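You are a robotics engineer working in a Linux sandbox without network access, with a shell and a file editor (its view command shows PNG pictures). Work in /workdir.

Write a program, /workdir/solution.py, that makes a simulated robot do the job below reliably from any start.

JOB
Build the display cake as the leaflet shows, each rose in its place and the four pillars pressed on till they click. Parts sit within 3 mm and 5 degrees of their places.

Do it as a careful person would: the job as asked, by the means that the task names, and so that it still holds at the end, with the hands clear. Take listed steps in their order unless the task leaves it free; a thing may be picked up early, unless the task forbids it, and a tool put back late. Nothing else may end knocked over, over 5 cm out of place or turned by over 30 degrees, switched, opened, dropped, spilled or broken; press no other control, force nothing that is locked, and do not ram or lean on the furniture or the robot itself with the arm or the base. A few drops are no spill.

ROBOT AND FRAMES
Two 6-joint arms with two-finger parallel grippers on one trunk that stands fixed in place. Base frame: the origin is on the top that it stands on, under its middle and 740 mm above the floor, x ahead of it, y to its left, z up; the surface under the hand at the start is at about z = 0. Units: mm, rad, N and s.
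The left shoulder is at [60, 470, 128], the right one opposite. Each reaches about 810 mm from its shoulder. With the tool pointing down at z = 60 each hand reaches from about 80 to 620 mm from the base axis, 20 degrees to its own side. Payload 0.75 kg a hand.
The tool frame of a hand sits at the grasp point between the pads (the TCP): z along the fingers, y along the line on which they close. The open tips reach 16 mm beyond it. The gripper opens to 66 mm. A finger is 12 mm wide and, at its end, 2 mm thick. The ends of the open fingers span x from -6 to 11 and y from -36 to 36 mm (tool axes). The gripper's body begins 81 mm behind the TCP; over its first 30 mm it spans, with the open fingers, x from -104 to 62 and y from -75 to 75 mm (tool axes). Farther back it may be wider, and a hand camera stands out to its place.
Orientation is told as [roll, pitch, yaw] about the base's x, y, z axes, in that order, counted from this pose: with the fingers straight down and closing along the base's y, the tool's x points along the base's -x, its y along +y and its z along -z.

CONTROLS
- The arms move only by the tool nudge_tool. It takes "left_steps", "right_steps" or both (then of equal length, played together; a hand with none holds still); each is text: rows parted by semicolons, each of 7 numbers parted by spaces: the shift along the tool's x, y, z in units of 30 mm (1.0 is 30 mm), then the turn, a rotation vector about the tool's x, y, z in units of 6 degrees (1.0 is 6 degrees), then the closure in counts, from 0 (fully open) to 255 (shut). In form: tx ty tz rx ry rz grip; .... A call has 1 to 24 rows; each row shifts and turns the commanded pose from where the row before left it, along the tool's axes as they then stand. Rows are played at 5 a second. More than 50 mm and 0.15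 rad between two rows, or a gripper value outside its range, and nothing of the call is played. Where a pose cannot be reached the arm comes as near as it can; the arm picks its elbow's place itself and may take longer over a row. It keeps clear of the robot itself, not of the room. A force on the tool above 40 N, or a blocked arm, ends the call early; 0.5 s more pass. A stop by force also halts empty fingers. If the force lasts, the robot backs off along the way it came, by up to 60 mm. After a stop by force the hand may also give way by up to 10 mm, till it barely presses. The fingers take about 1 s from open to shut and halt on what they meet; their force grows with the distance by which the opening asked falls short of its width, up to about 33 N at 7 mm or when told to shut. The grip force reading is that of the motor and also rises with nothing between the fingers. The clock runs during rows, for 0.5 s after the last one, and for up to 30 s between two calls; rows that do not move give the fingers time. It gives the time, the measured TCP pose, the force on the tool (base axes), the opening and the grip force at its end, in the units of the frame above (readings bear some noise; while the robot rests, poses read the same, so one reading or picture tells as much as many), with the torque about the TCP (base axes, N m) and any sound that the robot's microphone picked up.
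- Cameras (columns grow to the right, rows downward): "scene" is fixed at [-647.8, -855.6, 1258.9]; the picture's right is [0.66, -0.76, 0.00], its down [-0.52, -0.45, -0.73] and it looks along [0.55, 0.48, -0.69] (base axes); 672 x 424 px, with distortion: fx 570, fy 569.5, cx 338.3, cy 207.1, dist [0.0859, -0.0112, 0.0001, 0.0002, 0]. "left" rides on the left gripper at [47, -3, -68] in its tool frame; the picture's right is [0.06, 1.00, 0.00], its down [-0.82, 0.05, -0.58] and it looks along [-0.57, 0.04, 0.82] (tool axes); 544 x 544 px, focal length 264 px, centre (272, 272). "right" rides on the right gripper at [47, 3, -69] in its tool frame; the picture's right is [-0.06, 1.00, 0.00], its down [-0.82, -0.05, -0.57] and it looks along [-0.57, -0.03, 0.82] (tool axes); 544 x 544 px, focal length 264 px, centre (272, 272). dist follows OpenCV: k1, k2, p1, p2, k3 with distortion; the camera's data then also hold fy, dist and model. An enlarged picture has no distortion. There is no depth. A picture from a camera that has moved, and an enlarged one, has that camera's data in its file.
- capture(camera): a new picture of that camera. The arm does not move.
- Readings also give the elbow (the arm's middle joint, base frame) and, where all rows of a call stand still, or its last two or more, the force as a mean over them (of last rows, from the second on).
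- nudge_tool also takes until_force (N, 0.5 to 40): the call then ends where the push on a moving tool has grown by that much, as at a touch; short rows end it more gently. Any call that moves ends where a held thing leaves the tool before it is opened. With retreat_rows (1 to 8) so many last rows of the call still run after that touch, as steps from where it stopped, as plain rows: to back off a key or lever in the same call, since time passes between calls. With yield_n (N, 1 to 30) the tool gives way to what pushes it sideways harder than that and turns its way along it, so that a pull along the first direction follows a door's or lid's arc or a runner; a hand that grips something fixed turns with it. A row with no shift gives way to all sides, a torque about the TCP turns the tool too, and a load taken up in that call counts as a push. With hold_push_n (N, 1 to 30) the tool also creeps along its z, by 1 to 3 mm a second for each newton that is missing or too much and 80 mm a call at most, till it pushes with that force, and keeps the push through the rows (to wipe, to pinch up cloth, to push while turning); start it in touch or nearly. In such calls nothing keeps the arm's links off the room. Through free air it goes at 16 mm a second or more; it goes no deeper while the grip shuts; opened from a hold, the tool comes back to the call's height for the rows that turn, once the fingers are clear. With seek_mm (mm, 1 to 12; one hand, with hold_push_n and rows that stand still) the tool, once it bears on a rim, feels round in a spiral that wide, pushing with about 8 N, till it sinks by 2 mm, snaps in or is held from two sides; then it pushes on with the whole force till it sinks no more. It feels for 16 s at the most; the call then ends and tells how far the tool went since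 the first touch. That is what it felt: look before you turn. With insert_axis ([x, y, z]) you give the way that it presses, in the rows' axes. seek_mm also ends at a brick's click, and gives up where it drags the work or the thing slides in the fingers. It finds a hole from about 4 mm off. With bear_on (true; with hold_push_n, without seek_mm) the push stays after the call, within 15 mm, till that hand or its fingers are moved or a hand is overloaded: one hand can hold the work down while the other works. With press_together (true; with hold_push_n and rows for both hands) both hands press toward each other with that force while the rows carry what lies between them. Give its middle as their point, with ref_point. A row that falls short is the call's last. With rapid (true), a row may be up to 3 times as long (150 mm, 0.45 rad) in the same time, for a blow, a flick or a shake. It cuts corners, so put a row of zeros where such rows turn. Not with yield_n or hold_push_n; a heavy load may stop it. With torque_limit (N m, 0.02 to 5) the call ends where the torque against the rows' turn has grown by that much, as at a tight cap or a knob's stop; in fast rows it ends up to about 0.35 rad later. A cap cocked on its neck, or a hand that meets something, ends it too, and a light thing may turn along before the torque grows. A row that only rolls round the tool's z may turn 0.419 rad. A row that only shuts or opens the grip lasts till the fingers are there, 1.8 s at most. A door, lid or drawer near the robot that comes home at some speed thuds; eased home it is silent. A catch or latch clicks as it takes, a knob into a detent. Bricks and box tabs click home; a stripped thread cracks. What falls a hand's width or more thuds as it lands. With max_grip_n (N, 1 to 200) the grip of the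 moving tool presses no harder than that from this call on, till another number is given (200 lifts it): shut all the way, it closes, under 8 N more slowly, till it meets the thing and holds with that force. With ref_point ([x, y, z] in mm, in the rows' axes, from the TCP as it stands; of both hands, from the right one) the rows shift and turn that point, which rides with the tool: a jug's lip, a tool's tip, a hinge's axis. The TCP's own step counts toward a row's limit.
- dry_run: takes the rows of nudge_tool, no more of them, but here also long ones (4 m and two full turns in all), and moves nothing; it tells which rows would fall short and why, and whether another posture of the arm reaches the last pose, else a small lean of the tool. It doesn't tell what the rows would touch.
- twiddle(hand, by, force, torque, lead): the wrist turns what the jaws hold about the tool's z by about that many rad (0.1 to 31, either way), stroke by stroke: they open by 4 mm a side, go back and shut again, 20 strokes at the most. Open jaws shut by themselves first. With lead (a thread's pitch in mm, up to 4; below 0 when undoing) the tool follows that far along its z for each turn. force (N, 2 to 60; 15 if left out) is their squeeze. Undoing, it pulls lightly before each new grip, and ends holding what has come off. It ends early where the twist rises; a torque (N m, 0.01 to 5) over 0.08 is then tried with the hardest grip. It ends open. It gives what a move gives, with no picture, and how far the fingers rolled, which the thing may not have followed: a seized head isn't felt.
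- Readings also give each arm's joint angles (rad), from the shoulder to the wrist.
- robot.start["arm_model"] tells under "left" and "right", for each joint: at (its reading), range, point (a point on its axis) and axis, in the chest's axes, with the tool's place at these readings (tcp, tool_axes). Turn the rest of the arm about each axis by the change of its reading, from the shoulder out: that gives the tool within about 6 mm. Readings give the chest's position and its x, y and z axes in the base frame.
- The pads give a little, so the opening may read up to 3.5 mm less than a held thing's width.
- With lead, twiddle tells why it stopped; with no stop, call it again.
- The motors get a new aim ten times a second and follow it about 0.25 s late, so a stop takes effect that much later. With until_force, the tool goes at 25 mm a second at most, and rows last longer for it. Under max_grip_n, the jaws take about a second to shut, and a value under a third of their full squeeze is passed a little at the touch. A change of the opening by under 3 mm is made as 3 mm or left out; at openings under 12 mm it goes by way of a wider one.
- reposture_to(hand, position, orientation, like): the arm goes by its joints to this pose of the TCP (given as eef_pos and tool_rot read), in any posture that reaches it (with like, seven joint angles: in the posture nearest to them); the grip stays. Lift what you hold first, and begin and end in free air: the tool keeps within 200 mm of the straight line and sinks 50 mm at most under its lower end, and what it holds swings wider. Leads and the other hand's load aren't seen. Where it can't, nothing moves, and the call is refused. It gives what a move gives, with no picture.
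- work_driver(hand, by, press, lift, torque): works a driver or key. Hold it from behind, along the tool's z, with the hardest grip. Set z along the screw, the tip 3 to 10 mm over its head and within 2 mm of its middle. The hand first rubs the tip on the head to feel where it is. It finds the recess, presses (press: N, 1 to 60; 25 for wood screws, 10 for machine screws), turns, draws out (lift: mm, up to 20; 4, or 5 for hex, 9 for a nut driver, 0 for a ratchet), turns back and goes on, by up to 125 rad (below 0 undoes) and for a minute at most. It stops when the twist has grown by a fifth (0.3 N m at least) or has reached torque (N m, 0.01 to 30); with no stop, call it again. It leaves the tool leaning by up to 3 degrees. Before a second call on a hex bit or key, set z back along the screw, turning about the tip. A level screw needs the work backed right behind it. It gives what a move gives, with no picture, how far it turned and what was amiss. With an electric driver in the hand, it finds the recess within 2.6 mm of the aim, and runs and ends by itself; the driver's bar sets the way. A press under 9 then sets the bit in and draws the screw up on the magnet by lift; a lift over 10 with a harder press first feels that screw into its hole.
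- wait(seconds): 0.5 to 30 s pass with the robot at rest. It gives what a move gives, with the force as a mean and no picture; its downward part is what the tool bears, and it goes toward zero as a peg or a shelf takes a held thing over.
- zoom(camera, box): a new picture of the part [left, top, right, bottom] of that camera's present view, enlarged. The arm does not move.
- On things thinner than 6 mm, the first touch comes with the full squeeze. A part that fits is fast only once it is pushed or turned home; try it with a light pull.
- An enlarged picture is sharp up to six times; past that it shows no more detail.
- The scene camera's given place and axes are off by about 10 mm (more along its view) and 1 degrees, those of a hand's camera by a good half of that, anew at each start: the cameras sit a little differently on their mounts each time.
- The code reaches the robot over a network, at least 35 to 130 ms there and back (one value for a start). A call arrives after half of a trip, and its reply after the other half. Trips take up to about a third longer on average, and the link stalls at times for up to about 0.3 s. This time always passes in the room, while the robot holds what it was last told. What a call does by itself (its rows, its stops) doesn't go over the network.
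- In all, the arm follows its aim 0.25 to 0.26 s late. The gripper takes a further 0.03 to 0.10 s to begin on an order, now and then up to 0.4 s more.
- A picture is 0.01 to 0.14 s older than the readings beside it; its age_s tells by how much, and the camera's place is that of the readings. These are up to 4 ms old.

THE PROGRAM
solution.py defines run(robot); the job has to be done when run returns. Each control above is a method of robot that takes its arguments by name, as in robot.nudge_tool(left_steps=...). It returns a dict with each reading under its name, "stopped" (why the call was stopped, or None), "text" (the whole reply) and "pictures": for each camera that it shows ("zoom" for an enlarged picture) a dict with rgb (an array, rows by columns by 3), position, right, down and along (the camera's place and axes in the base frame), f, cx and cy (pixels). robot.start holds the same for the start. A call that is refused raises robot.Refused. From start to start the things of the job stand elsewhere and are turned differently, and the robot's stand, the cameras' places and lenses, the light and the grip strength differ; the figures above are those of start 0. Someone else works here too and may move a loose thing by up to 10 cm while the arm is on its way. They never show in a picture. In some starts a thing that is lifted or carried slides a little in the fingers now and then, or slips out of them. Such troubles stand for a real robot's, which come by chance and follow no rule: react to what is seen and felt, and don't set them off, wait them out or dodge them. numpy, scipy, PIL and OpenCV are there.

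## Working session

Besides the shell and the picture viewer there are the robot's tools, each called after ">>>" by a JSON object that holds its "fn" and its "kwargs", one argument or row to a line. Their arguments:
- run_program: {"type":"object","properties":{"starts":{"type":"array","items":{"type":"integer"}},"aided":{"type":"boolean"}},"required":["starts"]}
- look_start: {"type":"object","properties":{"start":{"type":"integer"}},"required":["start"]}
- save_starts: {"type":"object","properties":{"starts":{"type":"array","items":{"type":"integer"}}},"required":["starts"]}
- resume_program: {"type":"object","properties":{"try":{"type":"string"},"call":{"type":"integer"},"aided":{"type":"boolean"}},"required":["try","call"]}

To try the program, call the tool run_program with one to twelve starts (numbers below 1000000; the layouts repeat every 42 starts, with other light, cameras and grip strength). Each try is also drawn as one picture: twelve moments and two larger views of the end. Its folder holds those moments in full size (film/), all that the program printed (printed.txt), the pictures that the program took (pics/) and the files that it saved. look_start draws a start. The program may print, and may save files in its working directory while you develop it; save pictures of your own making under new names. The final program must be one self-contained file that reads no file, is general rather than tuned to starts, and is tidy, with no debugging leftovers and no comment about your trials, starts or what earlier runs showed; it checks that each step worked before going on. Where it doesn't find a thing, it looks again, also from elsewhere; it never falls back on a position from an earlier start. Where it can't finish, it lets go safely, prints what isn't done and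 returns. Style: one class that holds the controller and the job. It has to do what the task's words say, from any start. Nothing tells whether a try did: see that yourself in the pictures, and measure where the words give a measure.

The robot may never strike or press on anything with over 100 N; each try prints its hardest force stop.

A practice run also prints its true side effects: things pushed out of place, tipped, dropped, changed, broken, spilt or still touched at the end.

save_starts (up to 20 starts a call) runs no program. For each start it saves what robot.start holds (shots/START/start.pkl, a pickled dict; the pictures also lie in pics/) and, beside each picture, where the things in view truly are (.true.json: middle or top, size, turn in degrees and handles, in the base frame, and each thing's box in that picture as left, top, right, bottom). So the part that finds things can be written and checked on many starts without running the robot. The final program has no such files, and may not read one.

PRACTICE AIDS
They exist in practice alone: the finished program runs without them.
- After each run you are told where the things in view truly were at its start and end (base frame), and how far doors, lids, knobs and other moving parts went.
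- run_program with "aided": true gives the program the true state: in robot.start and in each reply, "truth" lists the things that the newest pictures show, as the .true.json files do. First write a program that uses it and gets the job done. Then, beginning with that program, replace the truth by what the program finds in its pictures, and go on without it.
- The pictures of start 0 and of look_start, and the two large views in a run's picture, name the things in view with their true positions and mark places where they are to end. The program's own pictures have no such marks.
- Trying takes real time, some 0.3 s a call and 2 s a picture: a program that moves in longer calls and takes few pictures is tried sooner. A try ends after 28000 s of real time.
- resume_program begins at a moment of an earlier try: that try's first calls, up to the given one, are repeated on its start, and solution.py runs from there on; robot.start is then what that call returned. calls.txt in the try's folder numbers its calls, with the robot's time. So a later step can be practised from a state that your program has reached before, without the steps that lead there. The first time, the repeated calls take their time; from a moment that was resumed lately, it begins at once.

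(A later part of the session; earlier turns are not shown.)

```bash
cd /workdir; cat src/e_motion.py
```

```text
# ---------------------------------------------------------------- controller


class CakeBuilder:
    """Drives the two arms and builds the cake."""

    def __init__(self, robot):
        self.robot = robot
        self.random = np.random.default_rng(0)
        self.errors = {hand: np.zeros(17) for hand in HANDS}
        self.joints, self.opening, self.force, self.clicks = {}, {}, {}, 0
        self.note(robot.start)
        self.command = dict(self.joints)
        self.trim = {hand: np.zeros(6) for hand in HANDS}
        self.closure = dict.fromkeys(HANDS, 0)
        self.held = dict.fromkeys(HANDS)
        self.mount = {hand: inverse(arm_links(hand, self.joints[hand])[2])
                      @ camera_pose(robot.start["pictures"][hand]) for hand in HANDS}
        self.balance = {hand: np.ones(3, np.float32) for hand in HANDS}
        self.table = np.array([(-100.0, -560.0), (600.0, 560.0)])
        self.things = [thing("trunk", np.eye(4), TRUNK), thing("arm bases", np.eye(4), ARM_BASES)]
        self.cake, self.built, self.last_point = None, [], np.array([300.0, 0.0, 0.0])
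        self.claim, self.barred = dict.fromkeys(HANDS), {hand: [] for hand in HANDS}
        self.lens = {hand: robot.start["pictures"][hand] for hand in HANDS}

    # --- the arms as read and as they truly stand

    def note(self, reply):
        for hand in HANDS:
            tool = shift(*reply[hand + "_eef_pos"])
            tool[:3, :3] = Rotation.from_euler("xyz", reply[hand + "_tool_rot"]).as_matrix()
            self.joints[hand] = arm_joints(hand, tool @ DOWN)
            self.opening[hand] = reply[hand + "_opening"]
            self.force[hand] = np.array(reply[hand + "_contact_force"], float)
        self.reply, self.is_moving = reply, True
        self.clicks += any(sound in reply["text"] for sound in ("snap", "click"))

    def base_error(self, hand):
        shoulder = shift(*SHOULDER[hand])
        return shoulder @ twist(np.r_[self.errors[hand][6:11], 0]) @ inverse(shoulder)

    def links(self, hand, joints=None):
        """True poses of upper arm, forearm and tool at these joint readings."""
        joints = self.joints[hand] if joints is None else joints
        base = self.base_error(hand)
        return [base @ link for link in arm_links(hand, joints + self.errors[hand][:6])]

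    def tool(self, hand, joints=None):
        return self.links(hand, joints)[2]

    def eye(self, hand):
        """The camera's true pose in the tool frame."""
        return self.mount[hand] @ twist(self.errors[hand][11:])

    def joints_for(self, hand, tool):
        """Joint readings at which the tool truly has these pose(s)."""
        joints = arm_joints(hand, inverse(self.base_error(hand)) @ tool) - self.errors[hand][:6]
        joints[..., (3, 5)] = (joints[..., (3, 5)] + np.pi) % (2 * np.pi) - np.pi
        return joints

    # --- collisions

    def balls(self, hand, joints, opening=None):
        """Centres (..., n, 3) and radii of balls that fill an arm: load, fingers, hand, links.

        With an opening given, the hand is taken to be empty.
        """
        upper, fore, tool = self.links(hand, joints)
        fingers = finger_balls(opening or self.opening[hand])
        groups = [(tool, fingers), (tool, HAND_BALLS), (fore, FORE_BALLS), (upper, UPPER_BALLS)]
        if self.held[hand] and not opening:
            groups.insert(0, (tool @ self.held[hand].pose, shape_balls(self.held[hand].shape)))
        return (np.concatenate([carry(pose, b[:, :3]) for pose, b in groups], -2),
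                np.concatenate([b[:, 3] + 4 * (b[:, 3] > 12) for _, b in groups]))

    def thing_gaps(self, centres, radii, skip=()):
        """For each piece of each thing, how far each set of balls (n, balls, 3) is from it."""
        gaps = []
        for item in self.things:
            if among(item, skip):
                continue
            local = carry(inverse(item.pose), centres)
            low = np.min([p.middle - p.half for p in item.shape], 0) - FAR
            high = np.max([p.middle + p.half for p in item.shape], 0) + FAR
            rows, columns = np.nonzero(np.all((local > low - radii[:, None]) & (local < high + radii[:, None]), -1))
            for solid in item.shape if len(rows) else ():
                gap = np.full(len(centres), FAR)
                np.minimum.at(gap, rows, depth_outside(solid, local[rows, columns]) - radii[columns])
                gaps.append(gap)
        return gaps

    def other_balls(self, hand):
        """Balls that fill the other arm, also in the postures that it is about to take."""
        other = OTHER[hand]
        joints = np.vstack([self.joints[other]] + (self.claim[other] or []))
        centres, radii = self.balls(other, joints)
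        return centres.reshape(-1, 3), np.tile(radii, len(joints))

    def gaps(self, hand, joints, opening=None, skip=()):
        """Distances (obstacles, n) from the arm at joints (n, 6) to the table and all else.

        With an opening given, a grip is being planned: the load and the other arm are left out.
        """
        centres, radii = self.balls(hand, joints, opening)
        walls = np.minimum(self.table[1, :2] - centres[..., :2], centres[..., Y:Z] - self.table[0, Y]).min(-1)
        gaps = [(centres[..., Z] - radii).min(1), (walls - radii).min(1) - 5]
        gaps += self.thing_gaps(centres, radii, skip)
        links = len(FORE_BALLS) + len(UPPER_BALLS)
        own = length(centres[:, :-links - 3, None] - centres[:, None, -links:])
        gaps.append((own - radii[:-links - 3, None] - radii[-links:]).min((1, 2)) + 8)
        if not opening:
            others, sizes = self.other_balls(hand)
            room = cdist(centres.reshape(-1, 3), others) - sizes
            gaps.append((room.min(1).reshape(len(joints), -1) - radii).min(1) - 5)
        gaps = np.array(gaps)
        gaps[1, np.any((joints < JOINT_LOW) | (joints > JOINT_HIGH), 1)] = -1
        return gaps

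    def strain(self, hand, tools, least=1.0, **options):
        """How awkward each tool pose is; infinite where it is out of reach or collides."""
        joints = self.joints_for(hand, tools).reshape(-1, 6)
        room = np.minimum(joints - JOINT_LOW, JOINT_HIGH - joints)
        cost, inside = np.full(len(joints), np.inf), room.min(1) > 0.015
        if inside.any():
            gaps = self.gaps(hand, joints[inside], **options)
            awkward = (np.sum(np.maximum(1 - gaps / 16, 0) ** 2, 0) * 2
                       + np.sum(np.maximum(1 - room[inside] / 0.25, 0) ** 2, 1)
                       + 0.1 * joints[inside, 3] ** 2 + 0.03 * joints[inside, 5] ** 2)
            cost[inside] = np.where(gaps.min(0) >= least, awkward, np.inf)
        return cost.reshape(tools.shape[:-2])

    # --- motion

    def rows(self, hand, path):
        poses = arm_links(hand, np.vstack([self.command[hand], path]))[2]
        steps = untwist(inverse(poses[:-1]) @ poses[1:]) / np.repeat([30, 6 * DEG], 3)
        return {hand + "_steps": "; ".join(" ".join(f"{v:.5f}" for v in step) + f" {self.closure[hand]}"
                                           for step in steps)}

    def joint_line(self, hand, first, last, step):
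        """Joint angles from first to last, with the tool moving about step (mm) between them."""
        probes = self.tool(hand, np.linspace(first, last, 9))
        moves = untwist(inverse(probes[:-1]) @ probes[1:])
        way = 8 * max(length(moves[:, :3]).max(), 260 * length(moves[:, 3:]).max())
        count = int(max(way, 220 * abs(last - first).max()) / step) + 1
        return np.linspace(first, last, count + 1)[1:]

    def play(self, hand, path, **options):
        """Plays commanded joint angles; tells whether the arm got through them."""
        for start in range(0, len(path), 24):
            rows = path[start:start + 24]
            try:
                self.note(self.robot.nudge_tool(**self.rows(hand, rows), **options))
            except self.robot.Refused:
                return False
            self.command[hand] = rows[-1]
            if self.reply["stopped"] or "out of reach" in self.reply["text"]:
                self.command[hand], self.trim[hand] = self.joints[hand], np.zeros(6)
                return False
        return True

    def permits(self, hand, tools):
        """Whether the robot's own guard lets the tool come to the last of these poses by way of the others."""
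        goals = self.joints_for(hand, tools)
        path = np.vstack([np.linspace(self.command[hand], goals[0], 9)[1:], goals[1:]])
        return "last pose" not in self.robot.dry_run(**self.rows(hand, path))["text"]

    def drive(self, hand, joints, step=30):
        """Moves the joints in a straight line to these readings."""
        return self.play(hand, self.joint_line(hand, self.command[hand], joints + self.trim[hand], step))

    def steer(self, hand, tool, step=12):
        """One short, straight move to a tool pose, allowing for the joints' friction."""
        now, goal = self.tool(hand), self.joints_for(hand, tool)
        count = int(apart(now, tool, 200) / step) + 1
        lead = self.trim[hand] + JOINT_FRICTION * np.tanh((goal - self.joints[hand]) / 0.002)
        done = self.play(hand, self.joints_for(hand, between(now, tool, count)) + lead)
        if done:
            self.trim[hand] = self.trim[hand] + 0.7 * np.clip(goal - self.joints[hand], -0.02, 0.02)
        return done

    def settle(self, hand, tool, within):
        """Steers to a tool pose until the fingers, or the foot of what they hold, are within that many mm.

        Height counts less than the way across. Tells whether nothing stopped the arm.
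        """
        tip = self.held[hand].pose if self.held[hand] else np.eye(4)
        for _ in range(10):
            now, goal = self.tool(hand) @ tip, tool @ tip
            if length(np.r_[(now - goal)[:3, 3] * (1, 1, 0.35), 25 * untwist(inverse(now) @ goal)[3:]]) < within:
                break
            if not self.steer(hand, tool):
                return False
        return True

    def route(self, hand, goal):
        """Joint angles of the corners of a free way to the goal, or None."""
        start = self.joints[hand]
        ends = np.array([start, goal])
        tools = self.tool(hand, ends)
        at_ends = self.gaps(hand, ends) - 1
        raised = self.joints_for(hand, shift(z=[[30], [70], [130], [200]]) @ tools).reshape(-1, 6)
        raised = np.clip(raised, JOINT_LOW + 0.02, JOINT_HIGH - 0.02)
        for count in (0, 40, 200):
            scattered = start + (goal - start) * self.random.random((count, 1))
            scattered += self.random.normal((0, -0.3, 0, 0, 0, 0), (0.4, 0.35, 0.4, 0.4, 0.4, 0.4), (count, 6))
            nodes = np.vstack([raised, scattered])
            nodes = np.vstack([ends, nodes[self.gaps(hand, nodes).min(0) > 12]])
            costs = cdist(nodes * JOINT_WEIGHT, nodes * JOINT_WEIGHT) + 0.15
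            free = set()
            for _ in range(60):
                before, chain = dijkstra(costs, indices=0, return_predecessors=True)[1], [1]
                while chain[0] > 0:
                    chain.insert(0, before[chain[0]])
                if chain[0] < 0:
                    break
                for a, b in set(zip(chain, chain[1:])) - free:
                    line = self.joint_line(hand, nodes[a], nodes[b], 12)
                    away = cdist(self.tool(hand, line)[:, :3, 3], tools[:, :3, 3])
                    gaps = self.gaps(hand, line)
                    if (np.any(gaps.min(0) < np.minimum((at_ends.min(0) + 0.2 * away).min(1), 22))
                            or np.any(gaps[0] < np.minimum((at_ends[0] + 0.5 * away).min(1), 90))):
                        costs[a, b] = costs[b, a] = 0
                        break
                    free.add((a, b))
                else:
                    return nodes[chain[1:]]
        return None

    def travel(self, hand, tool):
        """Takes the tool to a pose by a free way; tells whether it got there."""
        corners = self.route(hand, self.joints_for(hand, tool))
        if corners is None:
            return False
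        return all(self.drive(hand, joints, 20 if self.held[hand] else 32) for joints in corners)

    def grip(self, hand, opening, force=200):
        self.closure[hand] = int(np.clip(255 * (1 - opening / FULL_OPENING), 0, 255))
        self.play(hand, np.array([self.command[hand]] * 2), max_grip_n=force)

    def rest(self, seconds):
        self.note(self.robot.wait(seconds=seconds))
        self.is_moving = False

    def park(self, hand):
        """Draws a hand back over its own side of the table, well above everything."""
        swing, reach, height = grid([20, 0, 35], [260, 220, 300], [330, 380])
        swing = SIDE[hand] * swing * DEG
        tools = shift(*SHOULDER[hand][:2], height) @ turn(Z, swing) @ shift(x=reach) @ DOWN
        if length(tools[:, :3, 3] - self.tool(hand)[:3, 3]).min() < 25:
            return True
        order = np.argsort(self.strain(hand, tools, 15))
        if not any(self.travel(hand, tool) for tool in tools[order[:3]]):
            return False
        if self.closure[hand] and not self.held[hand]:
            self.grip(hand, FULL_OPENING)
        return True

    # --- pictures

    def look(self, hand, point=None, width=None):
        """A view from a hand's camera: all of it, or enlarged to width (mm) round a point."""
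        if self.is_moving:
            self.rest(0.7)
        lens, pose = self.lens[hand], self.tool(hand) @ self.eye(hand)
        size = len(lens["rgb"])
        pixel, half = (0, 0), size // 2
        if point is not None:
            camera = Record(pose=pose, f=lens["f"], centre=np.array([lens["cx"], lens["cy"]]))
            pixel, depth = project(camera, point)
            half = int(np.clip(width / 2 * camera.f / depth, 46, half))
        u, v = (int(p) for p in np.clip(pixel, half, size - half))
        picture = self.robot.zoom(camera=hand, box=[u - half, v - half, u + half, v + half])["pictures"]["zoom"]
        return Record(hand=hand, joints=dict(self.joints), openings=dict(self.opening), pose=pose, f=picture["f"],
                      centre=np.array([picture["cx"], picture["cy"]]), rgb=picture["rgb"] * self.balance[hand])

    def mask(self, view, point=None, skip=()):
        """The view with a mark on what the arms and the known things hide of a point, or else on all that they cover."""
        hidden = np.zeros(view.rgb.shape[:2], np.uint8)
        eye, bodies = view.pose[:3, 3], []
        for hand in HANDS:
            centres, radii = self.balls(hand, view.joints[hand])
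            pixels, depths = project(view, centres)
            seen = (depths > 1.2 * radii + 4) & (radii > 12) & (abs(pixels).max(1) < 2e4)
            if point is not None:
                seen &= length(centres - eye) - radii < length(point - eye) + 5
            sizes = radii * view.f * length(centres - eye) / depths ** 2
            for pixel, size in zip(pixels[seen], sizes[seen]):
                cv2.circle(hidden, tuple(int(p) for p in pixel), int(size), 1, -1)
            tool, held = self.tool(hand, view.joints[hand]), self.held[hand]
            bodies.append((finger_shape(view.openings[hand] - 1), tool))
            if held and not among(held, skip):
                bodies.append((held.shape, tool @ held.pose))
        for item in self.things:
            if among(item, skip):
                continue
            shape = item.shape
            if point is not None:
                way = carry(inverse(item.pose), [point, point + unit(eye - point)])
                shape = [p for p in shape if np.diff(depth_outside(p, way))[0] < 0]
            bodies += [(shape, item.pose)] if shape else []
        for shape, pose in bodies:
            hidden[draw(view, shape, pose)[0] >= 0] = 1
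        return Record(**{**vars(view), "hidden": cv2.dilate(hidden, np.ones((5, 5), np.uint8)) > 0})

    def aims(self, hand, point, distance, elevation, azimuth, roll, pitch):
        """Tool poses from which the camera sees a point (angles in degrees)."""
        return (shift(*point) @ turn(Z, azimuth * DEG) @ turn(Y, (elevation - 90) * DEG) @ shift(z=distance) @ DOWN
                @ turn(Z, (90 + roll) * DEG) @ turn(X, pitch * DEG) @ inverse(self.eye(hand)))

    # --- calibration

    def calibrate(self, hand, sightings):
        """Looks at the cake from many postures and learns the arm's errors from that."""
        low, high = (190, 30, -180, -70, -8), (380, 88, 180, 70, 14)
        drawn = self.random.uniform(low, high, (1500, 5)).T
        tools = self.aims(hand, self.cake.pose[:3, 3] + (0, 0, 70), *drawn)
        tools = tools[self.strain(hand, tools, 25) < 1.2]
        postures, chosen = self.joints_for(hand, tools), [self.joints[hand]]
        for _ in range(CALIBRATION_VIEWS):
            chosen.append(postures[cdist(postures * POSTURE_WEIGHT, np.array(chosen) * POSTURE_WEIGHT).min(1).argmax()])
        tools = list(self.tool(hand, np.array(chosen[1:])))
        while tools:
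            away = length((self.joints_for(hand, np.array(tools)) - self.joints[hand]) * JOINT_WEIGHT)
            if self.travel(hand, tools.pop(away.argmin())):
                known = sum(s.hand == hand for s in sightings) > 2
                self.sight_cake(self.look(hand, self.cake.pose[:3, 3] + (0, 0, 60), 280 if known else 350), sightings)
        return sum(s.hand == hand for s in sightings) >= 5

    def sight_cake(self, view, sightings):
        """Measures the cake in a view and brings arms and cake into line with all such views."""
        view = self.mask(view, skip=self.things)
        pose = measure_cake(view, self.cake and self.cake.pose)
        if pose is None:
            return
        if not any(s.hand == view.hand for s in sightings):
            self.balance[view.hand] = white_balance(view, pose)
        if not self.cake:
            self.cake = thing("bottom tier", standing(pose))
        sightings.append(Record(hand=view.hand, joints=view.joints[view.hand], cake=inverse(view.pose) @ pose))
        start, top = self.cake.pose, shift(z=PLATE_TOP)

        def residuals(x):
            self.errors = dict(zip(HANDS, x[:34].reshape(2, 17) * ERROR_SPREAD))
            self.cake.pose = start @ shift(x[34], x[35]) @ turn(Z, x[36] / 100)
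            gaps = [x[:34]]
            for hand in {s.hand for s in sightings}:
                joints, cakes = map(np.array, zip(*[(s.joints, s.cake) for s in sightings if s.hand == hand]))
                off = untwist(inverse(self.cake.pose @ top) @ self.tool(hand, joints) @ self.eye(hand) @ cakes @ top)
                off = (off / (0.25, 0.25, 0.3, 0.002, 0.002, 0.0015)).ravel()
                gaps.append(off / (1 + off ** 2 / 9) ** 0.25)
            return np.concatenate(gaps)

        guess = np.r_[np.ravel([self.errors[hand] / ERROR_SPREAD for hand in HANDS]), 0, 0, 0]
        residuals(least_squares(residuals, guess, max_nfev=12).x)
```

```bash
cd /workdir; cat src/f_survey.py src/h_job.py src/z_run.py
```

```text
    # --- getting to know the table

    def prepare(self):
        """Finds the cake and calibrates both arms on it, keeping high above the unknown table."""
        self.things += [thing("unknown", np.eye(4), [box("none", (-100, 700), (-700, 700), (0, 125))]),
                        thing("unknown", shift(x=395) @ turn(Y, LEAFLET_LEAN),
                              [box("none", (0, 200), (-700, 700), (0, 310))])]
        sightings = []
        for hand in HANDS:
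            self.grip(hand, FULL_OPENING)
            self.park(hand)
        for hand in HANDS:
            for x, y in ((310, 0), (240, 80), (380, -80), (240, -80), (380, 80)):
                tools = self.aims(hand, (x, y, 60), *grid([330, 380], [55, 70], SIDE[hand] * np.r_[30:80:15], [0], [5]))
                if self.travel(hand, tools[self.strain(hand, tools, 25).argmin()]):
                    self.sight_cake(self.look(hand), sightings)
                if any(s.hand == hand for s in sightings):
                    break
            if not (self.cake and self.calibrate(hand, sightings) and self.park(hand)):
                return False
        self.things.append(self.cake)
        self.built.append(self.cake)
        return True

    def known(self, *kinds):
        return [item for item in self.things if item.kind in kinds]

    def forget(self, items):
        self.things = [item for item in self.things if not among(item, items)]

    def on_table(self, points):
        low = np.maximum(self.table[0] + 15, (-20, -np.inf))
        return np.all((points[..., :2] > low) & (points[..., :2] < self.table[1] - 15), -1)

    def take_viewpoint(self, hand, point, distance, elevation, azimuth=(-180, 180), pitch=(0, 10), across=None,
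                       clear=20, skip=()):
        """Moves a hand to where its camera has a free sight, clear mm wide, of a point.

        The ranges are in mm and degrees; across is an azimuth to look square to, as far as can be.
        """
        low, high = np.transpose([distance, elevation, azimuth, (-40, 40), pitch])
        drawn = self.random.uniform(low, high, (900, 5)).T
        tools = self.aims(hand, point, *drawn)
        costs = self.strain(hand, tools, 10) + 0.3 * length((self.joints_for(hand, tools) - self.joints[hand])
                                                            * JOINT_WEIGHT)
        if across is not None:
            costs += 1.5 * np.cos((drawn[2] - across) * DEG) ** 2
        good = np.argsort(costs)[:min(np.isfinite(costs).sum(), 150)]
        if not len(good):
            return False
        costs = costs[good] + 3 * self.blocked(hand, tools[good], point, clear, skip)
        return any(self.travel(hand, tool) for tool in tools[good[np.argsort(costs)[:3]]])

    def blocked(self, hand, tools, point, clear, skip):
        """How far (0 to 1 and more) things and the other arm reach into the sight of a point."""
        eyes = (tools @ self.eye(hand))[:, :3, 3]
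        share = np.linspace(0.08, 0.9, 20)
        line, radii = point + share[:, None] * (eyes - point)[:, None], clear * (1 - share)
        others, sizes = self.other_balls(hand)
        arm = (cdist(line.reshape(-1, 3), others[sizes > 0]) - sizes[sizes > 0]).min(1).reshape(len(eyes), -1)
        gaps = self.thing_gaps(line, radii, [*skip, *self.known("unknown")]) + [(arm - radii).min(1)]
        return np.sum(np.maximum(-np.array(gaps), 0), 0) / clear

    def overview(self, hand, x, y):
        """A wide view of the table round a point, or None."""
        if self.take_viewpoint(hand, np.array([x, y, 20.0]), (310, 380), (60, 88), pitch=(8, 18), clear=80):
            return self.look(hand)
        return None

    def loose(self, *kinds):
        return [item for item in self.known(*kinds or LOOSE) if not among(item, self.built)]

    def missing(self, kind):
        return LOOSE[kind].count - len(self.known(kind)) - sum(bool(h) and h.kind == kind for h in self.held.values())

    def adopt(self, fits):
        """Adds the best of these finds to the known things, as long as such things are missing."""
        for fit in sorted(fits, key=lambda fit: -fit.score):
            middle = middle_of(SHAPES[fit.kind], fit.pose)
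            if self.missing(fit.kind) and all(length(middle - middle_of(item.shape, item.pose)) > 18
                                              for item in self.loose() + self.known(fit.kind)):
                self.things.append(thing(fit.kind, fit.pose, is_sure=fit.is_sure))

    def collect(self, views):
        """Adds to the known things all the missing ones that these views show on the table."""
        for kind in filter(self.missing, LOOSE):
            masked = [self.mask(view, skip=self.known("unknown")) for view in views]
            self.adopt([fit for i, view in enumerate(masked)
                        for fit in spot(view, masked[:i] + masked[i + 1:], kind, 0, self.on_table)])

    def showing(self, views, item):
        """Those of the views that have a free sight of a thing, with a mark on what is in front of it."""
        middle = middle_of(item.shape, item.pose)
        masked = [self.mask(view, middle, [item]) for view in views
                  if abs(project(view, middle)[0] / len(view.rgb) - 0.5).max() < 0.5]
        return [view for view in masked if shows(view, item.shape, item.pose)]

    def collect_near(self, views, kind, points):
        """Adds a missing thing that lies on or leans against others, near one of some points of their surfaces."""
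        bare = [self.mask(view, skip=self.known(*TOPS, "block")) for view in views]
        guesses = [guess for point in points for view in bare
                   for guess in guesses_near(view, kind, point + (0, 0, 15), point[Z])[:3]]
        fits = []
        for _, pose in sorted(guesses, key=lambda guess: -guess[0])[:40]:
            masked = self.showing(views, thing(kind, pose))
            if len(masked) > 1:
                fits.append(judge(masked, kind, pose, LEANING))
        self.adopt([fit for fit in fits if fit.score > 0.55])

    def review(self, views):
        """Brings the loose things up to date with views: someone may have moved them."""
        for item in self.loose():
            masked = self.showing(views, item)
            if masked:
                fit = judge(masked, item.kind, item.pose, ON_SURFACE)
                item.pose = fit.pose
                if fit.score < 0.5:
                    self.forget([item])
        self.collect(views)

    def survey(self):
        """Finds the table's edges, the leaflet and the loose things."""
        views = []
        for hand in HANDS:
            for x, y in ((140, 140), (190, 340), (400, 400), (450, 190)):
                views.append(self.overview(hand, x, -SIDE[hand] * y))
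            self.park(hand)
        views = [self.mask(view, skip=self.known("unknown")) for view in views if view]
        self.table = table_limits(views)
        leaflet = spot_leaflet(views, self.cake.pose[X, 3], self.table[1, X] - 60)
        if leaflet is None:
            return False
        self.things.append(thing("leaflet", leaflet))
        self.collect(views)
        self.forget(self.known("unknown"))
        return True

    def read_leaflet(self):
        """The order of the small roses, or None."""
        leaflet = self.known("leaflet")[0]
        panel = carry(leaflet.pose, [(0, -105, 55)])[0]
        hand = "left" if panel[Y] > 0 else "right"
        facing = heading(leaflet.pose) / DEG
        for _ in range(5):
            if self.take_viewpoint(hand, panel, (220, 330), (25, 55), (facing - 35, facing + 35), clear=50,
                                   skip=[leaflet]):
                order = read_rose_order(self.look(hand, panel, 200), leaflet.pose)
                if order:
                    return order
        return None


    # --- the job

    def add(self, kind, place):
        """Puts a part of a kind in its place (in the cake's frame); tells whether it sits there."""
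        item = None
        for _ in range(10):
            seat = self.cake.pose @ place
            item = item or self.locate(kind, seat)
            move = item and self.plan(item, seat)
            is_held, item = move and self.pick(item, move), None
            if not is_held:
                continue
            hands = None
            if move.is_final:
                hands = self.fit_part(move.hand, place)
            else:
                self.put_down(move.hand, move.target)
            if not hands:
                self.give_up(move.hand)
                continue
            item = self.let_go(move.hand)
            item.pose, quality = self.measure_over_cake(hands, item, item.pose)
            if kind == "pillar" or (quality > 0.45 and self.sits(item.pose, place, kind)):
                self.built.append(item)
                return True
            if quality <= 0.45:
                self.forget([item])
                item, self.last_point = None, seat[:3, 3]
        return False

    def over(self, height):
        """A place over the part that was fitted last, at a height of the cake."""
        return shift(*(inverse(self.cake.pose) @ self.built[-1].pose)[:2, 3], height)

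    def steps(self, order):
        """The leaflet's steps: which part goes where, in the cake's frame."""
        yield "red rose", shift(z=PLATE_TOP - STEM)
        for kind, socket in zip(order, SOCKETS):
            yield kind, shift(*socket, TIER_TOP + 0.75 - STEM)
        for peg in sorted(PEGS, key=lambda peg: -length(carry(self.cake.pose, [(*peg, 0)])[0] - SHOULDER["right"])):
            yield "pillar", shift(*peg, PLATE_TOP)
        yield "upper plate", shift(z=PLATE_TOP + PILLAR_HEIGHT - PIN)
        yield "top tier", self.over(PLATE_TOP + PILLAR_HEIGHT + UPPER_PLATE)
        yield "topper", self.over(PLATE_TOP + PILLAR_HEIGHT + UPPER_PLATE + TOP_TIER - PLUG)

    def build(self):
        """Does the job, step by step; returns what isn't done."""
        if not self.prepare():
            return "all of it, since the bottom tier wasn't found"
        if not any(self.survey() for _ in range(3)):
            return "all of it, since the leaflet wasn't found"
        order = self.read_leaflet()
        if not order:
            return "all of it, since the leaflet couldn't be read"
        for kind, place in self.steps(order):
            if not self.add(kind, place):
                return f"fitting the {kind}, and the steps after it"
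        return None

    def run(self):
        """Builds the cake, then frees the hands and draws them back."""
        try:
            undone = self.build()
        except self.robot.Refused as refusal:
            undone = f"the rest of the job, since the robot refused a call ({refusal})"
        for hand in HANDS:
            self.give_up(hand)
            self.park(hand)
        print(f"Not done: {undone}." if undone else "The cake is built.")


def run(robot):
    CakeBuilder(robot).run()
```

```bash
cd /workdir; cat src/g_handling.py
```

```text
    # --- finding a part

    def near_hand(self, point):
        return "left" if point[Y] > -40 else "right"

    def inspect(self, item):
        """Looks closely at a loose thing from two sides and finds it afresh; None if it isn't there."""
        point, level = middle_of(item.shape, item.pose), carry(item.pose, corners(item.shape))[:, Z].min()
        hand, views = self.near_hand(point), []
        self.park(OTHER[hand])
        for elevation in ((68, 86), (38, 54)):
            across = azimuth_of(point - views[0].pose[:3, 3]) if views else None
            if self.take_viewpoint(hand, point, (200, 250), elevation, across=across, clear=30, skip=[item]):
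                views.append(self.look(hand, point, 200 + span_of(item.shape) / 2))
        self.forget([item])
        if level < 30:
            self.review(views)
        if self.missing(item.kind):
            self.collect_near(views, item.kind, [np.r_[point[:2], level + rise] for rise in (0, 12, 24)])
        ways = [(length(middle_of(other.shape, other.pose) - point), other) for other in self.loose(item.kind)]
        found = min(ways + [(30, None)], key=lambda way: way[0])[1]
        if found:
            found.is_sure = True
        return found

    def search_table(self, point):
        """Looks over the table, first round a point, until no thing is missing."""
        places = [(x, y) for x in (140, 300, 480) for y in (-440, -220, 0, 220, 420)]
        for x, y in [point[:2]] + sorted(places, key=lambda place: length(place - point[:2])):
            if not any(self.missing(kind) for kind in LOOSE):
                break
            hand = self.near_hand((x, y))
            self.park(OTHER[hand])
            view = self.overview(hand, x, y)
            if view:
                self.review([view])

    def take_stock(self):
        """Searches the table for missing things and has a closer look at doubtful ones."""
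        for _ in range(12):
            self.search_table(self.last_point)
            doubtful = [item for item in self.loose() if not item.is_sure]
            if not doubtful:
                break
            self.inspect(doubtful[0])

    def search_cake(self, kind, seat):
        """Looks over the cake for a part that was dropped on it or left at its seat."""
        middle, views, points = np.r_[self.cake.pose[:2, 3], max(seat[Z, 3], PLATE_TOP)], [], [seat[:3, 3]]
        for hand in HANDS:
            self.park(OTHER[hand])
            for elevation in ((60, 80), (30, 45)):
                if self.take_viewpoint(hand, middle, (260, 320), elevation, clear=80, skip=self.built):
                    views.append(self.look(hand, middle, 340))
        spots = np.stack(grid(*[np.arange(-3, 4) * span_of(SHAPES[kind]) * 0.9] * 2, [0]), 1)
        for item in filter(lambda item: item.kind in TOPS, self.built):
            height, radius = TOPS[item.kind]
            points += list(carry(item.pose, spots[length(spots) < radius] + (0, 0, height)))
        self.collect_near(views, kind, points)

    def locate(self, kind, seat):
        """The loose part of a kind that is easiest to bring to a seat, freshly measured, or None."""
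        if self.missing(kind) and length((self.last_point - self.cake.pose[:3, 3])[:2]) < 170:
            self.search_cake(kind, seat)
        self.take_stock()
        if self.missing(kind):
            self.search_cake(kind, seat)
        items = self.loose(kind)
        if len(items) > 1:
            moves = [self.direct_move(item, item.pose, seat) for item in items]
            items = [items[np.argmin([(move.cost if move else 50) - (item.pose[Z, 3] > 50) * 100
                                      for item, move in zip(items, moves)])]]
        if not items:
            return None
        self.last_point = items[0].pose[:3, 3]
        item = self.inspect(items[0])
        if item:
            self.take_stock()
        return item if among(item, self.things) else None

    # --- choosing a grip

    def grip_costs(self, hand, tools, width, lift, skip=(), least=1.5):
        """How awkward it is to grip a part with the tool at these poses, and to lift it from there."""
        options = dict(opening=min(width + 2 * FINGER_ROOM, FULL_OPENING), skip=skip, least=least)
        costs = self.strain(hand, tools, **options)
        free = np.isfinite(costs)
        if free.any():
            costs[free] += 0.5 * self.strain(hand, shift(z=lift) @ tools[free], **options)
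            for barred in self.barred[hand]:
                costs[free] += 1 / (1e-3 + (apart(barred, tools[free], 50) / 20) ** 4)
        return costs

    def takes(self, item, source, is_final):
        """The best ways to pick a part up from a pose, for each hand and family of grips."""
        found = []
        for hand, family in itertools.product(HANDS, HANDLING[item.kind].grips):
            if is_final and not family.is_final:
                continue
            costs = family.costs[:, None] + self.grip_costs(hand, source @ family.tools, family.width, LIFT, [item])
            ways = [way for way in np.argsort(costs.min(1))[:16] if np.isfinite(costs[way].min())]
            if ways:
                found.append(Record(hand=hand, width=family.width, tools=family.tools[ways], costs=costs[ways].min(1),
                                    grips=family.tools[ways, costs[ways].argmin(1)], is_final=is_final))
        return found

    def best_move(self, item, takes, target):
        """Of these ways to pick a part up, the best one to bring it to a pose; or None."""
        moves, lift = [], HANDLING[item.kind].depth + HOVER
        for take in takes:
            costs = take.costs[:, None] + self.grip_costs(take.hand, target @ take.tools, take.width, lift, [item])
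            way, spin = np.unravel_index(costs.argmin(), costs.shape)
            moves.append(Record(hand=take.hand, width=take.width, grip=take.grips[way], is_final=take.is_final,
                                target=target @ take.tools[way, spin] @ inverse(take.grips[way]), cost=costs.min()))
        return min((move for move in moves if move.cost < 50), key=lambda move: move.cost, default=None)

    def direct_move(self, item, source, seat):
        return self.best_move(item, self.takes(item, source, True), seat)

    def free_poses(self, item, tilt, count):
        """Some random poses in which a part rests at a tilt on the table, clear of all other things."""
        rests, balls = resting(item.kind, tilt), shape_balls(item.shape)
        poses = shift(*self.random.uniform((120, -420), (480, 420), (count, 2)).T) @ self.random.choice(rests, count)
        return poses[np.min(self.thing_gaps(carry(poses, balls[:, :3]), balls[:, 3], [item]), 0) >= FAR]

    def detour(self, item, seat):
        """A move to a free place on the table from which the part can be brought to its seat, or None."""
        takes, moves = self.takes(item, item.pose, False), []
        poses = self.free_poses(item, HANDLING[item.kind].rest, 400) if takes else []
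        for pose in sorted(poses, key=lambda pose: pose[Y, 3] * item.pose[Y, 3] < 0):
            second = self.direct_move(item, pose, seat)
            first = second and self.best_move(item, takes, pose)
            if first:
                first.cost += second.cost
                moves.append(first)
            if len(moves) == 5:
                break
        return min(moves, key=lambda move: move.cost, default=None)

    def plan(self, item, seat):
        """The next move for a part: straight to its seat, or first to a better pose on the table."""
        self.barred = {hand: [] for hand in HANDS}
        for _ in range(12):
            move = self.direct_move(item, item.pose, seat) or self.detour(item, seat)
            if not move:
                break
            self.park(OTHER[move.hand])
            self.grip(move.hand, move.width + 2 * FINGER_ROOM)
            tool = item.pose @ move.grip
            if self.permits(move.hand, shift(z=[150, LIFT, -1.5]) @ tool):
                return move
            self.barred[move.hand].append(tool)
        return None

    # --- picking up and putting down

    def holds(self, hand):
        """Whether the fingers are still about as far apart as the held part is wide."""
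        return -5 < self.opening[hand] - self.held[hand].width < 5

    def pick(self, item, move):
        """Picks a part up and tells whether it is in the hand."""
        hand, middle = move.hand, middle_of(item.shape, item.pose)
        above = shift(z=LIFT) @ item.pose @ move.grip
        if not (self.travel(hand, above) and self.settle(hand, above, 3)):
            return False
        view = self.mask(self.look(hand, middle, 2 * span_of(item.shape)), middle, [item])
        fit = judge([view], item.kind, item.pose, (3, 3, 0.5, 0.01, 0.01, 0.05))
        if fit.score < 0.5:
            return False
        item.pose = fit.pose
        tool = item.pose @ move.grip
        stages = ((22, 2.5), (8, 1.5), (0, 0.8))
        if not all(self.settle(hand, shift(z=height) @ tool, within) for height, within in stages):
            self.steer(hand, above)
            return False
        self.grip(hand, 0, HANDLING[item.kind].squeeze)
        self.held[hand] = Record(kind=item.kind, shape=item.shape, width=move.width,
                                 pose=inverse(self.tool(hand)) @ item.pose)
        self.forget([item])
        if not self.holds(hand):
            self.let_go(hand)
            return False
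        self.steer(hand, above)
        return True

    def measure_in_hand(self, hand):
        """Finds how the part sits in the fingers, from the hand's own camera; tells whether it is there."""
        held = self.held[hand]
        if not self.holds(hand):
            return False
        view = self.look(hand, middle_of(held.shape, self.tool(hand) @ held.pose), 2 * span_of(held.shape))
        view, tool, fits = self.mask(view, skip=[held, *self.things]), self.tool(hand), []
        for angle in (0, 15, -15, 30, -30):
            fits.append(fit_pose([view], held.shape, tool @ turn(Y, angle * DEG) @ held.pose,
                                 (2, 2, 2, 0.1, 0.1, 0.1), (5, 3, 2, 1, 0.7)))
            if fits[-1][1] > 0.7:
                break
        pose, quality = max(fits, key=lambda fit: fit[1])
        if quality > 0.4:
            held.pose = inverse(tool) @ pose
        return quality > 0.4

    def let_go(self, hand):
        """Opens the fingers and lifts them clear; returns the part where it then should be."""
        held, tool = self.held[hand], self.tool(hand)
        self.held[hand] = None
        self.grip(hand, held.width + 2 * FINGER_ROOM)
        self.steer(hand, shift(z=LIFT) @ tool)
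        item = thing(held.kind, tool @ held.pose)
        self.things.append(item)
        return item

    def lower(self, hand, goal, heights):
        """Lowers the held part through these heights over a pose until it bears; returns the height reached."""
        held, trim = self.held[hand], self.trim[hand]
        for height in heights:
            is_free = self.steer(hand, shift(z=height) @ goal @ inverse(held.pose))
            reached = (self.tool(hand) @ held.pose - goal)[Z, 3]
            bears = reached - height > (1.5 if self.force[hand][Z] > 7 else 6)
            if bears or not (is_free and self.holds(hand)):
                break
        if is_free:
            self.trim[hand] = trim
        return reached

    def put_down(self, hand, pose):
        """Lays the held part on the table at a pose, if it can be brought there."""
        held = self.held[hand]
        if not (self.measure_in_hand(hand) and self.travel(hand, shift(z=LIFT) @ pose @ inverse(held.pose))):
            return
        self.measure_in_hand(hand)
        if all(self.settle(hand, shift(z=height) @ pose @ inverse(held.pose), 1.5) for height in (20, 7)):
            self.lower(hand, pose, (3, 1, 0))
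            self.last_point = self.let_go(hand).pose[:3, 3]

    def give_up(self, hand):
        """Frees a hand: a part that it still holds is laid on a free place of the table."""
        for _ in range(6):
            if not (self.held[hand] and self.holds(hand)):
                break
            self.park(OTHER[hand])
            pose = self.free_place(hand)
            if pose is not None:
                self.put_down(hand, pose)
        if self.held[hand]:
            self.last_point = self.tool(hand)[:3, 3]
            self.forget([self.let_go(hand)])

    def free_place(self, hand):
        """A pose on the table, clear of all things, in which the held part can be put down; or None."""
        held, handling = self.held[hand], HANDLING[self.held[hand].kind]
        for tilt in (handling.rest, *LOOSE[held.kind].tilts):
            poses = self.free_poses(held, tilt, 200)[:, None] @ turn(Z, np.arange(0, 360, handling.period) * DEG)
            poses = poses.reshape(-1, 4, 4)
            costs = self.grip_costs(hand, poses @ inverse(held.pose), held.width, LIFT, least=0.5)
            if np.isfinite(costs).any():
                return poses[costs.argmin()]
        return None

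    # --- fitting a part

    def register(self, views):
        """Finds the cake, with all that is on it, in views, and corrects the views' poses by it."""
        shape = merged(self.built, self.cake.pose)
        masked = [self.mask(view, self.cake.pose[:3, 3] + (0, 0, PLATE_TOP), self.built) for view in views]
        pose, _ = fit_pose(masked, shape, self.cake.pose, (2, 2, 0.01, 1e-4, 1e-4, 0.015), (3, 2, 1))
        moved = standing(pose) @ inverse(self.cake.pose)
        for item in self.built:
            item.pose = moved @ item.pose
        for view, clear in zip(views, masked):
            seen, _ = fit_pose([clear], shape, self.cake.pose, (0.6, 0.6, 0.6, 0.003, 0.003, 0.003), (1.5, 1, 0.6))
            view.pose = self.cake.pose @ inverse(seen) @ view.pose

    def measure_over_cake(self, hands, item, pose):
        """A part's pose over the cake as the hands' cameras see it, and the fit's quality."""
        middle = middle_of(item.shape, pose)
        aim = (middle + np.r_[pose[:2, 3], PLATE_TOP]) / 2
        views = [self.look(hand, aim, 150 + middle[Z] - PLATE_TOP) for hand in hands]
        self.register(views)
        masked = [self.mask(view, middle, [item]) for view in views]
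        spread = (2, 2, 2, 0.06, 0.06, 0.06)
        if item.kind == "upper plate" and pose[Z, 3] > PLATE_TOP + PILLAR_HEIGHT + 1:
            pose = turned_to_pins(masked, fit_pose(masked, item.shape[:2], pose, spread, (4, 2, 1))[0])
        return fit_pose(masked, item.shape, pose, spread, (4, 2, 1, 0.6))

    def measure_held(self, hand, hands):
        """Measures the held part over the cake; returns how far off it was thought to be (infinite: not seen)."""
        self.rest(1.0)
        held, tool = self.held[hand], self.tool(hand)
        pose, quality = self.measure_over_cake(hands, held, tool @ held.pose)
        if quality < 0.45:
            return np.inf
        held.pose, before = inverse(tool) @ pose, held.pose
        return apart(before, held.pose, 30)

    def handiest_turn(self, hand, place):
        """Of the turns in which the held part fits a place, the one that suits the arm best; or None.

        Once the part is over the cake, it is turned only for a clear gain.
        """
        held, handling = self.held[hand], HANDLING[self.held[hand].kind]
        places = place @ turn(Z, np.arange(0, 360, handling.period) * DEG)
        tools = self.cake.pose @ places @ inverse(held.pose)
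        costs = self.grip_costs(hand, tools, held.width, handling.depth + HOVER, least=-0.5)
        costs[0] -= length((tools[0] - self.tool(hand))[:2, 3]) < 40
        return places[costs.argmin()] if np.isfinite(costs.min()) else None

    def watch(self, hand, seat):
        """Brings the other hand's camera to where it sees the held part from the side; tells if it could."""
        held, handling = self.held[hand], HANDLING[self.held[hand].kind]
        tool = seat @ inverse(held.pose)
        self.claim[hand] = list(self.joints_for(hand, shift(z=[-10, 15, LIFT + 10]) @ tool))
        point = seat[:3, 3] + (0, 0, handling.depth + 8)
        own = azimuth_of((tool @ self.eye(hand))[:3, Z])
        done = self.take_viewpoint(OTHER[hand], point, (150, 240), handling.watch, across=own, clear=25,
                                   skip=self.known(*TOPS))
        self.claim[hand] = None
        return done

    def fit_part(self, hand, place):
        """Fits the held part to a place (in the cake's frame); returns the hands that see it there, or None."""
        held, hands = self.held[hand], None
        depth = HANDLING[held.kind].depth

        def hover(height):
            return shift(z=depth + height) @ self.cake.pose @ place @ inverse(held.pose)

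        if not self.measure_in_hand(hand):
            return None
        for _ in range(9):
            place = self.handiest_turn(hand, place) if self.holds(hand) else None
            if place is None:
                break
            if apart(self.tool(hand), hover(14), 120) > 40:
                hands = None
                self.park(OTHER[hand])
                self.travel(hand, hover(HOVER))
                self.measure_in_hand(hand)
                continue
            hands = hands or ([hand, OTHER[hand]] if self.watch(hand, self.cake.pose @ place) else [hand])
            if held.kind == "upper plate" and hands == [hand]:
                hands = None
                continue
            if (self.settle(hand, hover(12), 2) and self.measure_held(hand, hands) < 6
                    and self.settle(hand, hover(5), 1) and self.measure_held(hand, hands) < 2.5
                    and self.settle(hand, hover(3), 0.6) and self.insert(hand, hands, place)):
                return hands
            self.settle(hand, shift(z=hover(14)[Z, 3] - self.tool(hand)[Z, 3]) @ self.tool(hand), 3)
        return None

    def insert(self, hand, hands, place):
        """Lowers the held part into its seat, presses a pillar home, and tells whether the part sits."""
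        held, clicks = self.held[hand], self.clicks
        depth = HANDLING[held.kind].depth
        reached = self.lower(hand, self.cake.pose @ place, np.r_[depth - 1.5:1:-3, 0, 0])
        is_in = reached < depth - 4 and self.holds(hand)
        if held.kind == "pillar":
            return self.clicks > clicks or (is_in and self.press(hand))
        return (is_in and np.isfinite(self.measure_held(hand, hands))
                and self.sits(self.tool(hand) @ held.pose, place, held.kind, 1.5))

    def press(self, hand):
        """Presses the held part straight down, harder and harder, until it clicks; then eases off."""
        start, clicks = self.joints[hand] + self.trim[hand], self.clicks
        foot = self.tool(hand) @ self.held[hand].pose
        nearby = self.tool(hand, self.joints[hand] + np.eye(6) * 1e-3) @ self.held[hand].pose
        levers = (foot - nearby)[:, Z, 3] * 1e3
        for force in range(3, 28, 3):
            goal = start + force * levers / JOINT_STIFFNESS + JOINT_FRICTION * np.tanh(levers / 30)
            is_free = self.play(hand, np.linspace(self.command[hand], goal, 3)[1:])
            has_slid = (foot - self.tool(hand) @ self.held[hand].pose)[Z, 3] > 6
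            if self.clicks > clicks or has_slid or not is_free:
                break
        self.drive(hand, self.joints[hand], 10)
        return self.clicks > clicks

    def sits(self, pose, place, kind, slack=1.0):
        """Whether a part at this pose is in its place."""
        off = inverse(self.cake.pose @ place) @ pose
        period = HANDLING[kind].period
        turned = abs((heading(off) / DEG + period / 2) % period - period / 2) if period > 15 else 0
        return length(off[:3, 3]) < 2.2 * slack and max(tilt_of(off), turned) < 3.5 * slack
```

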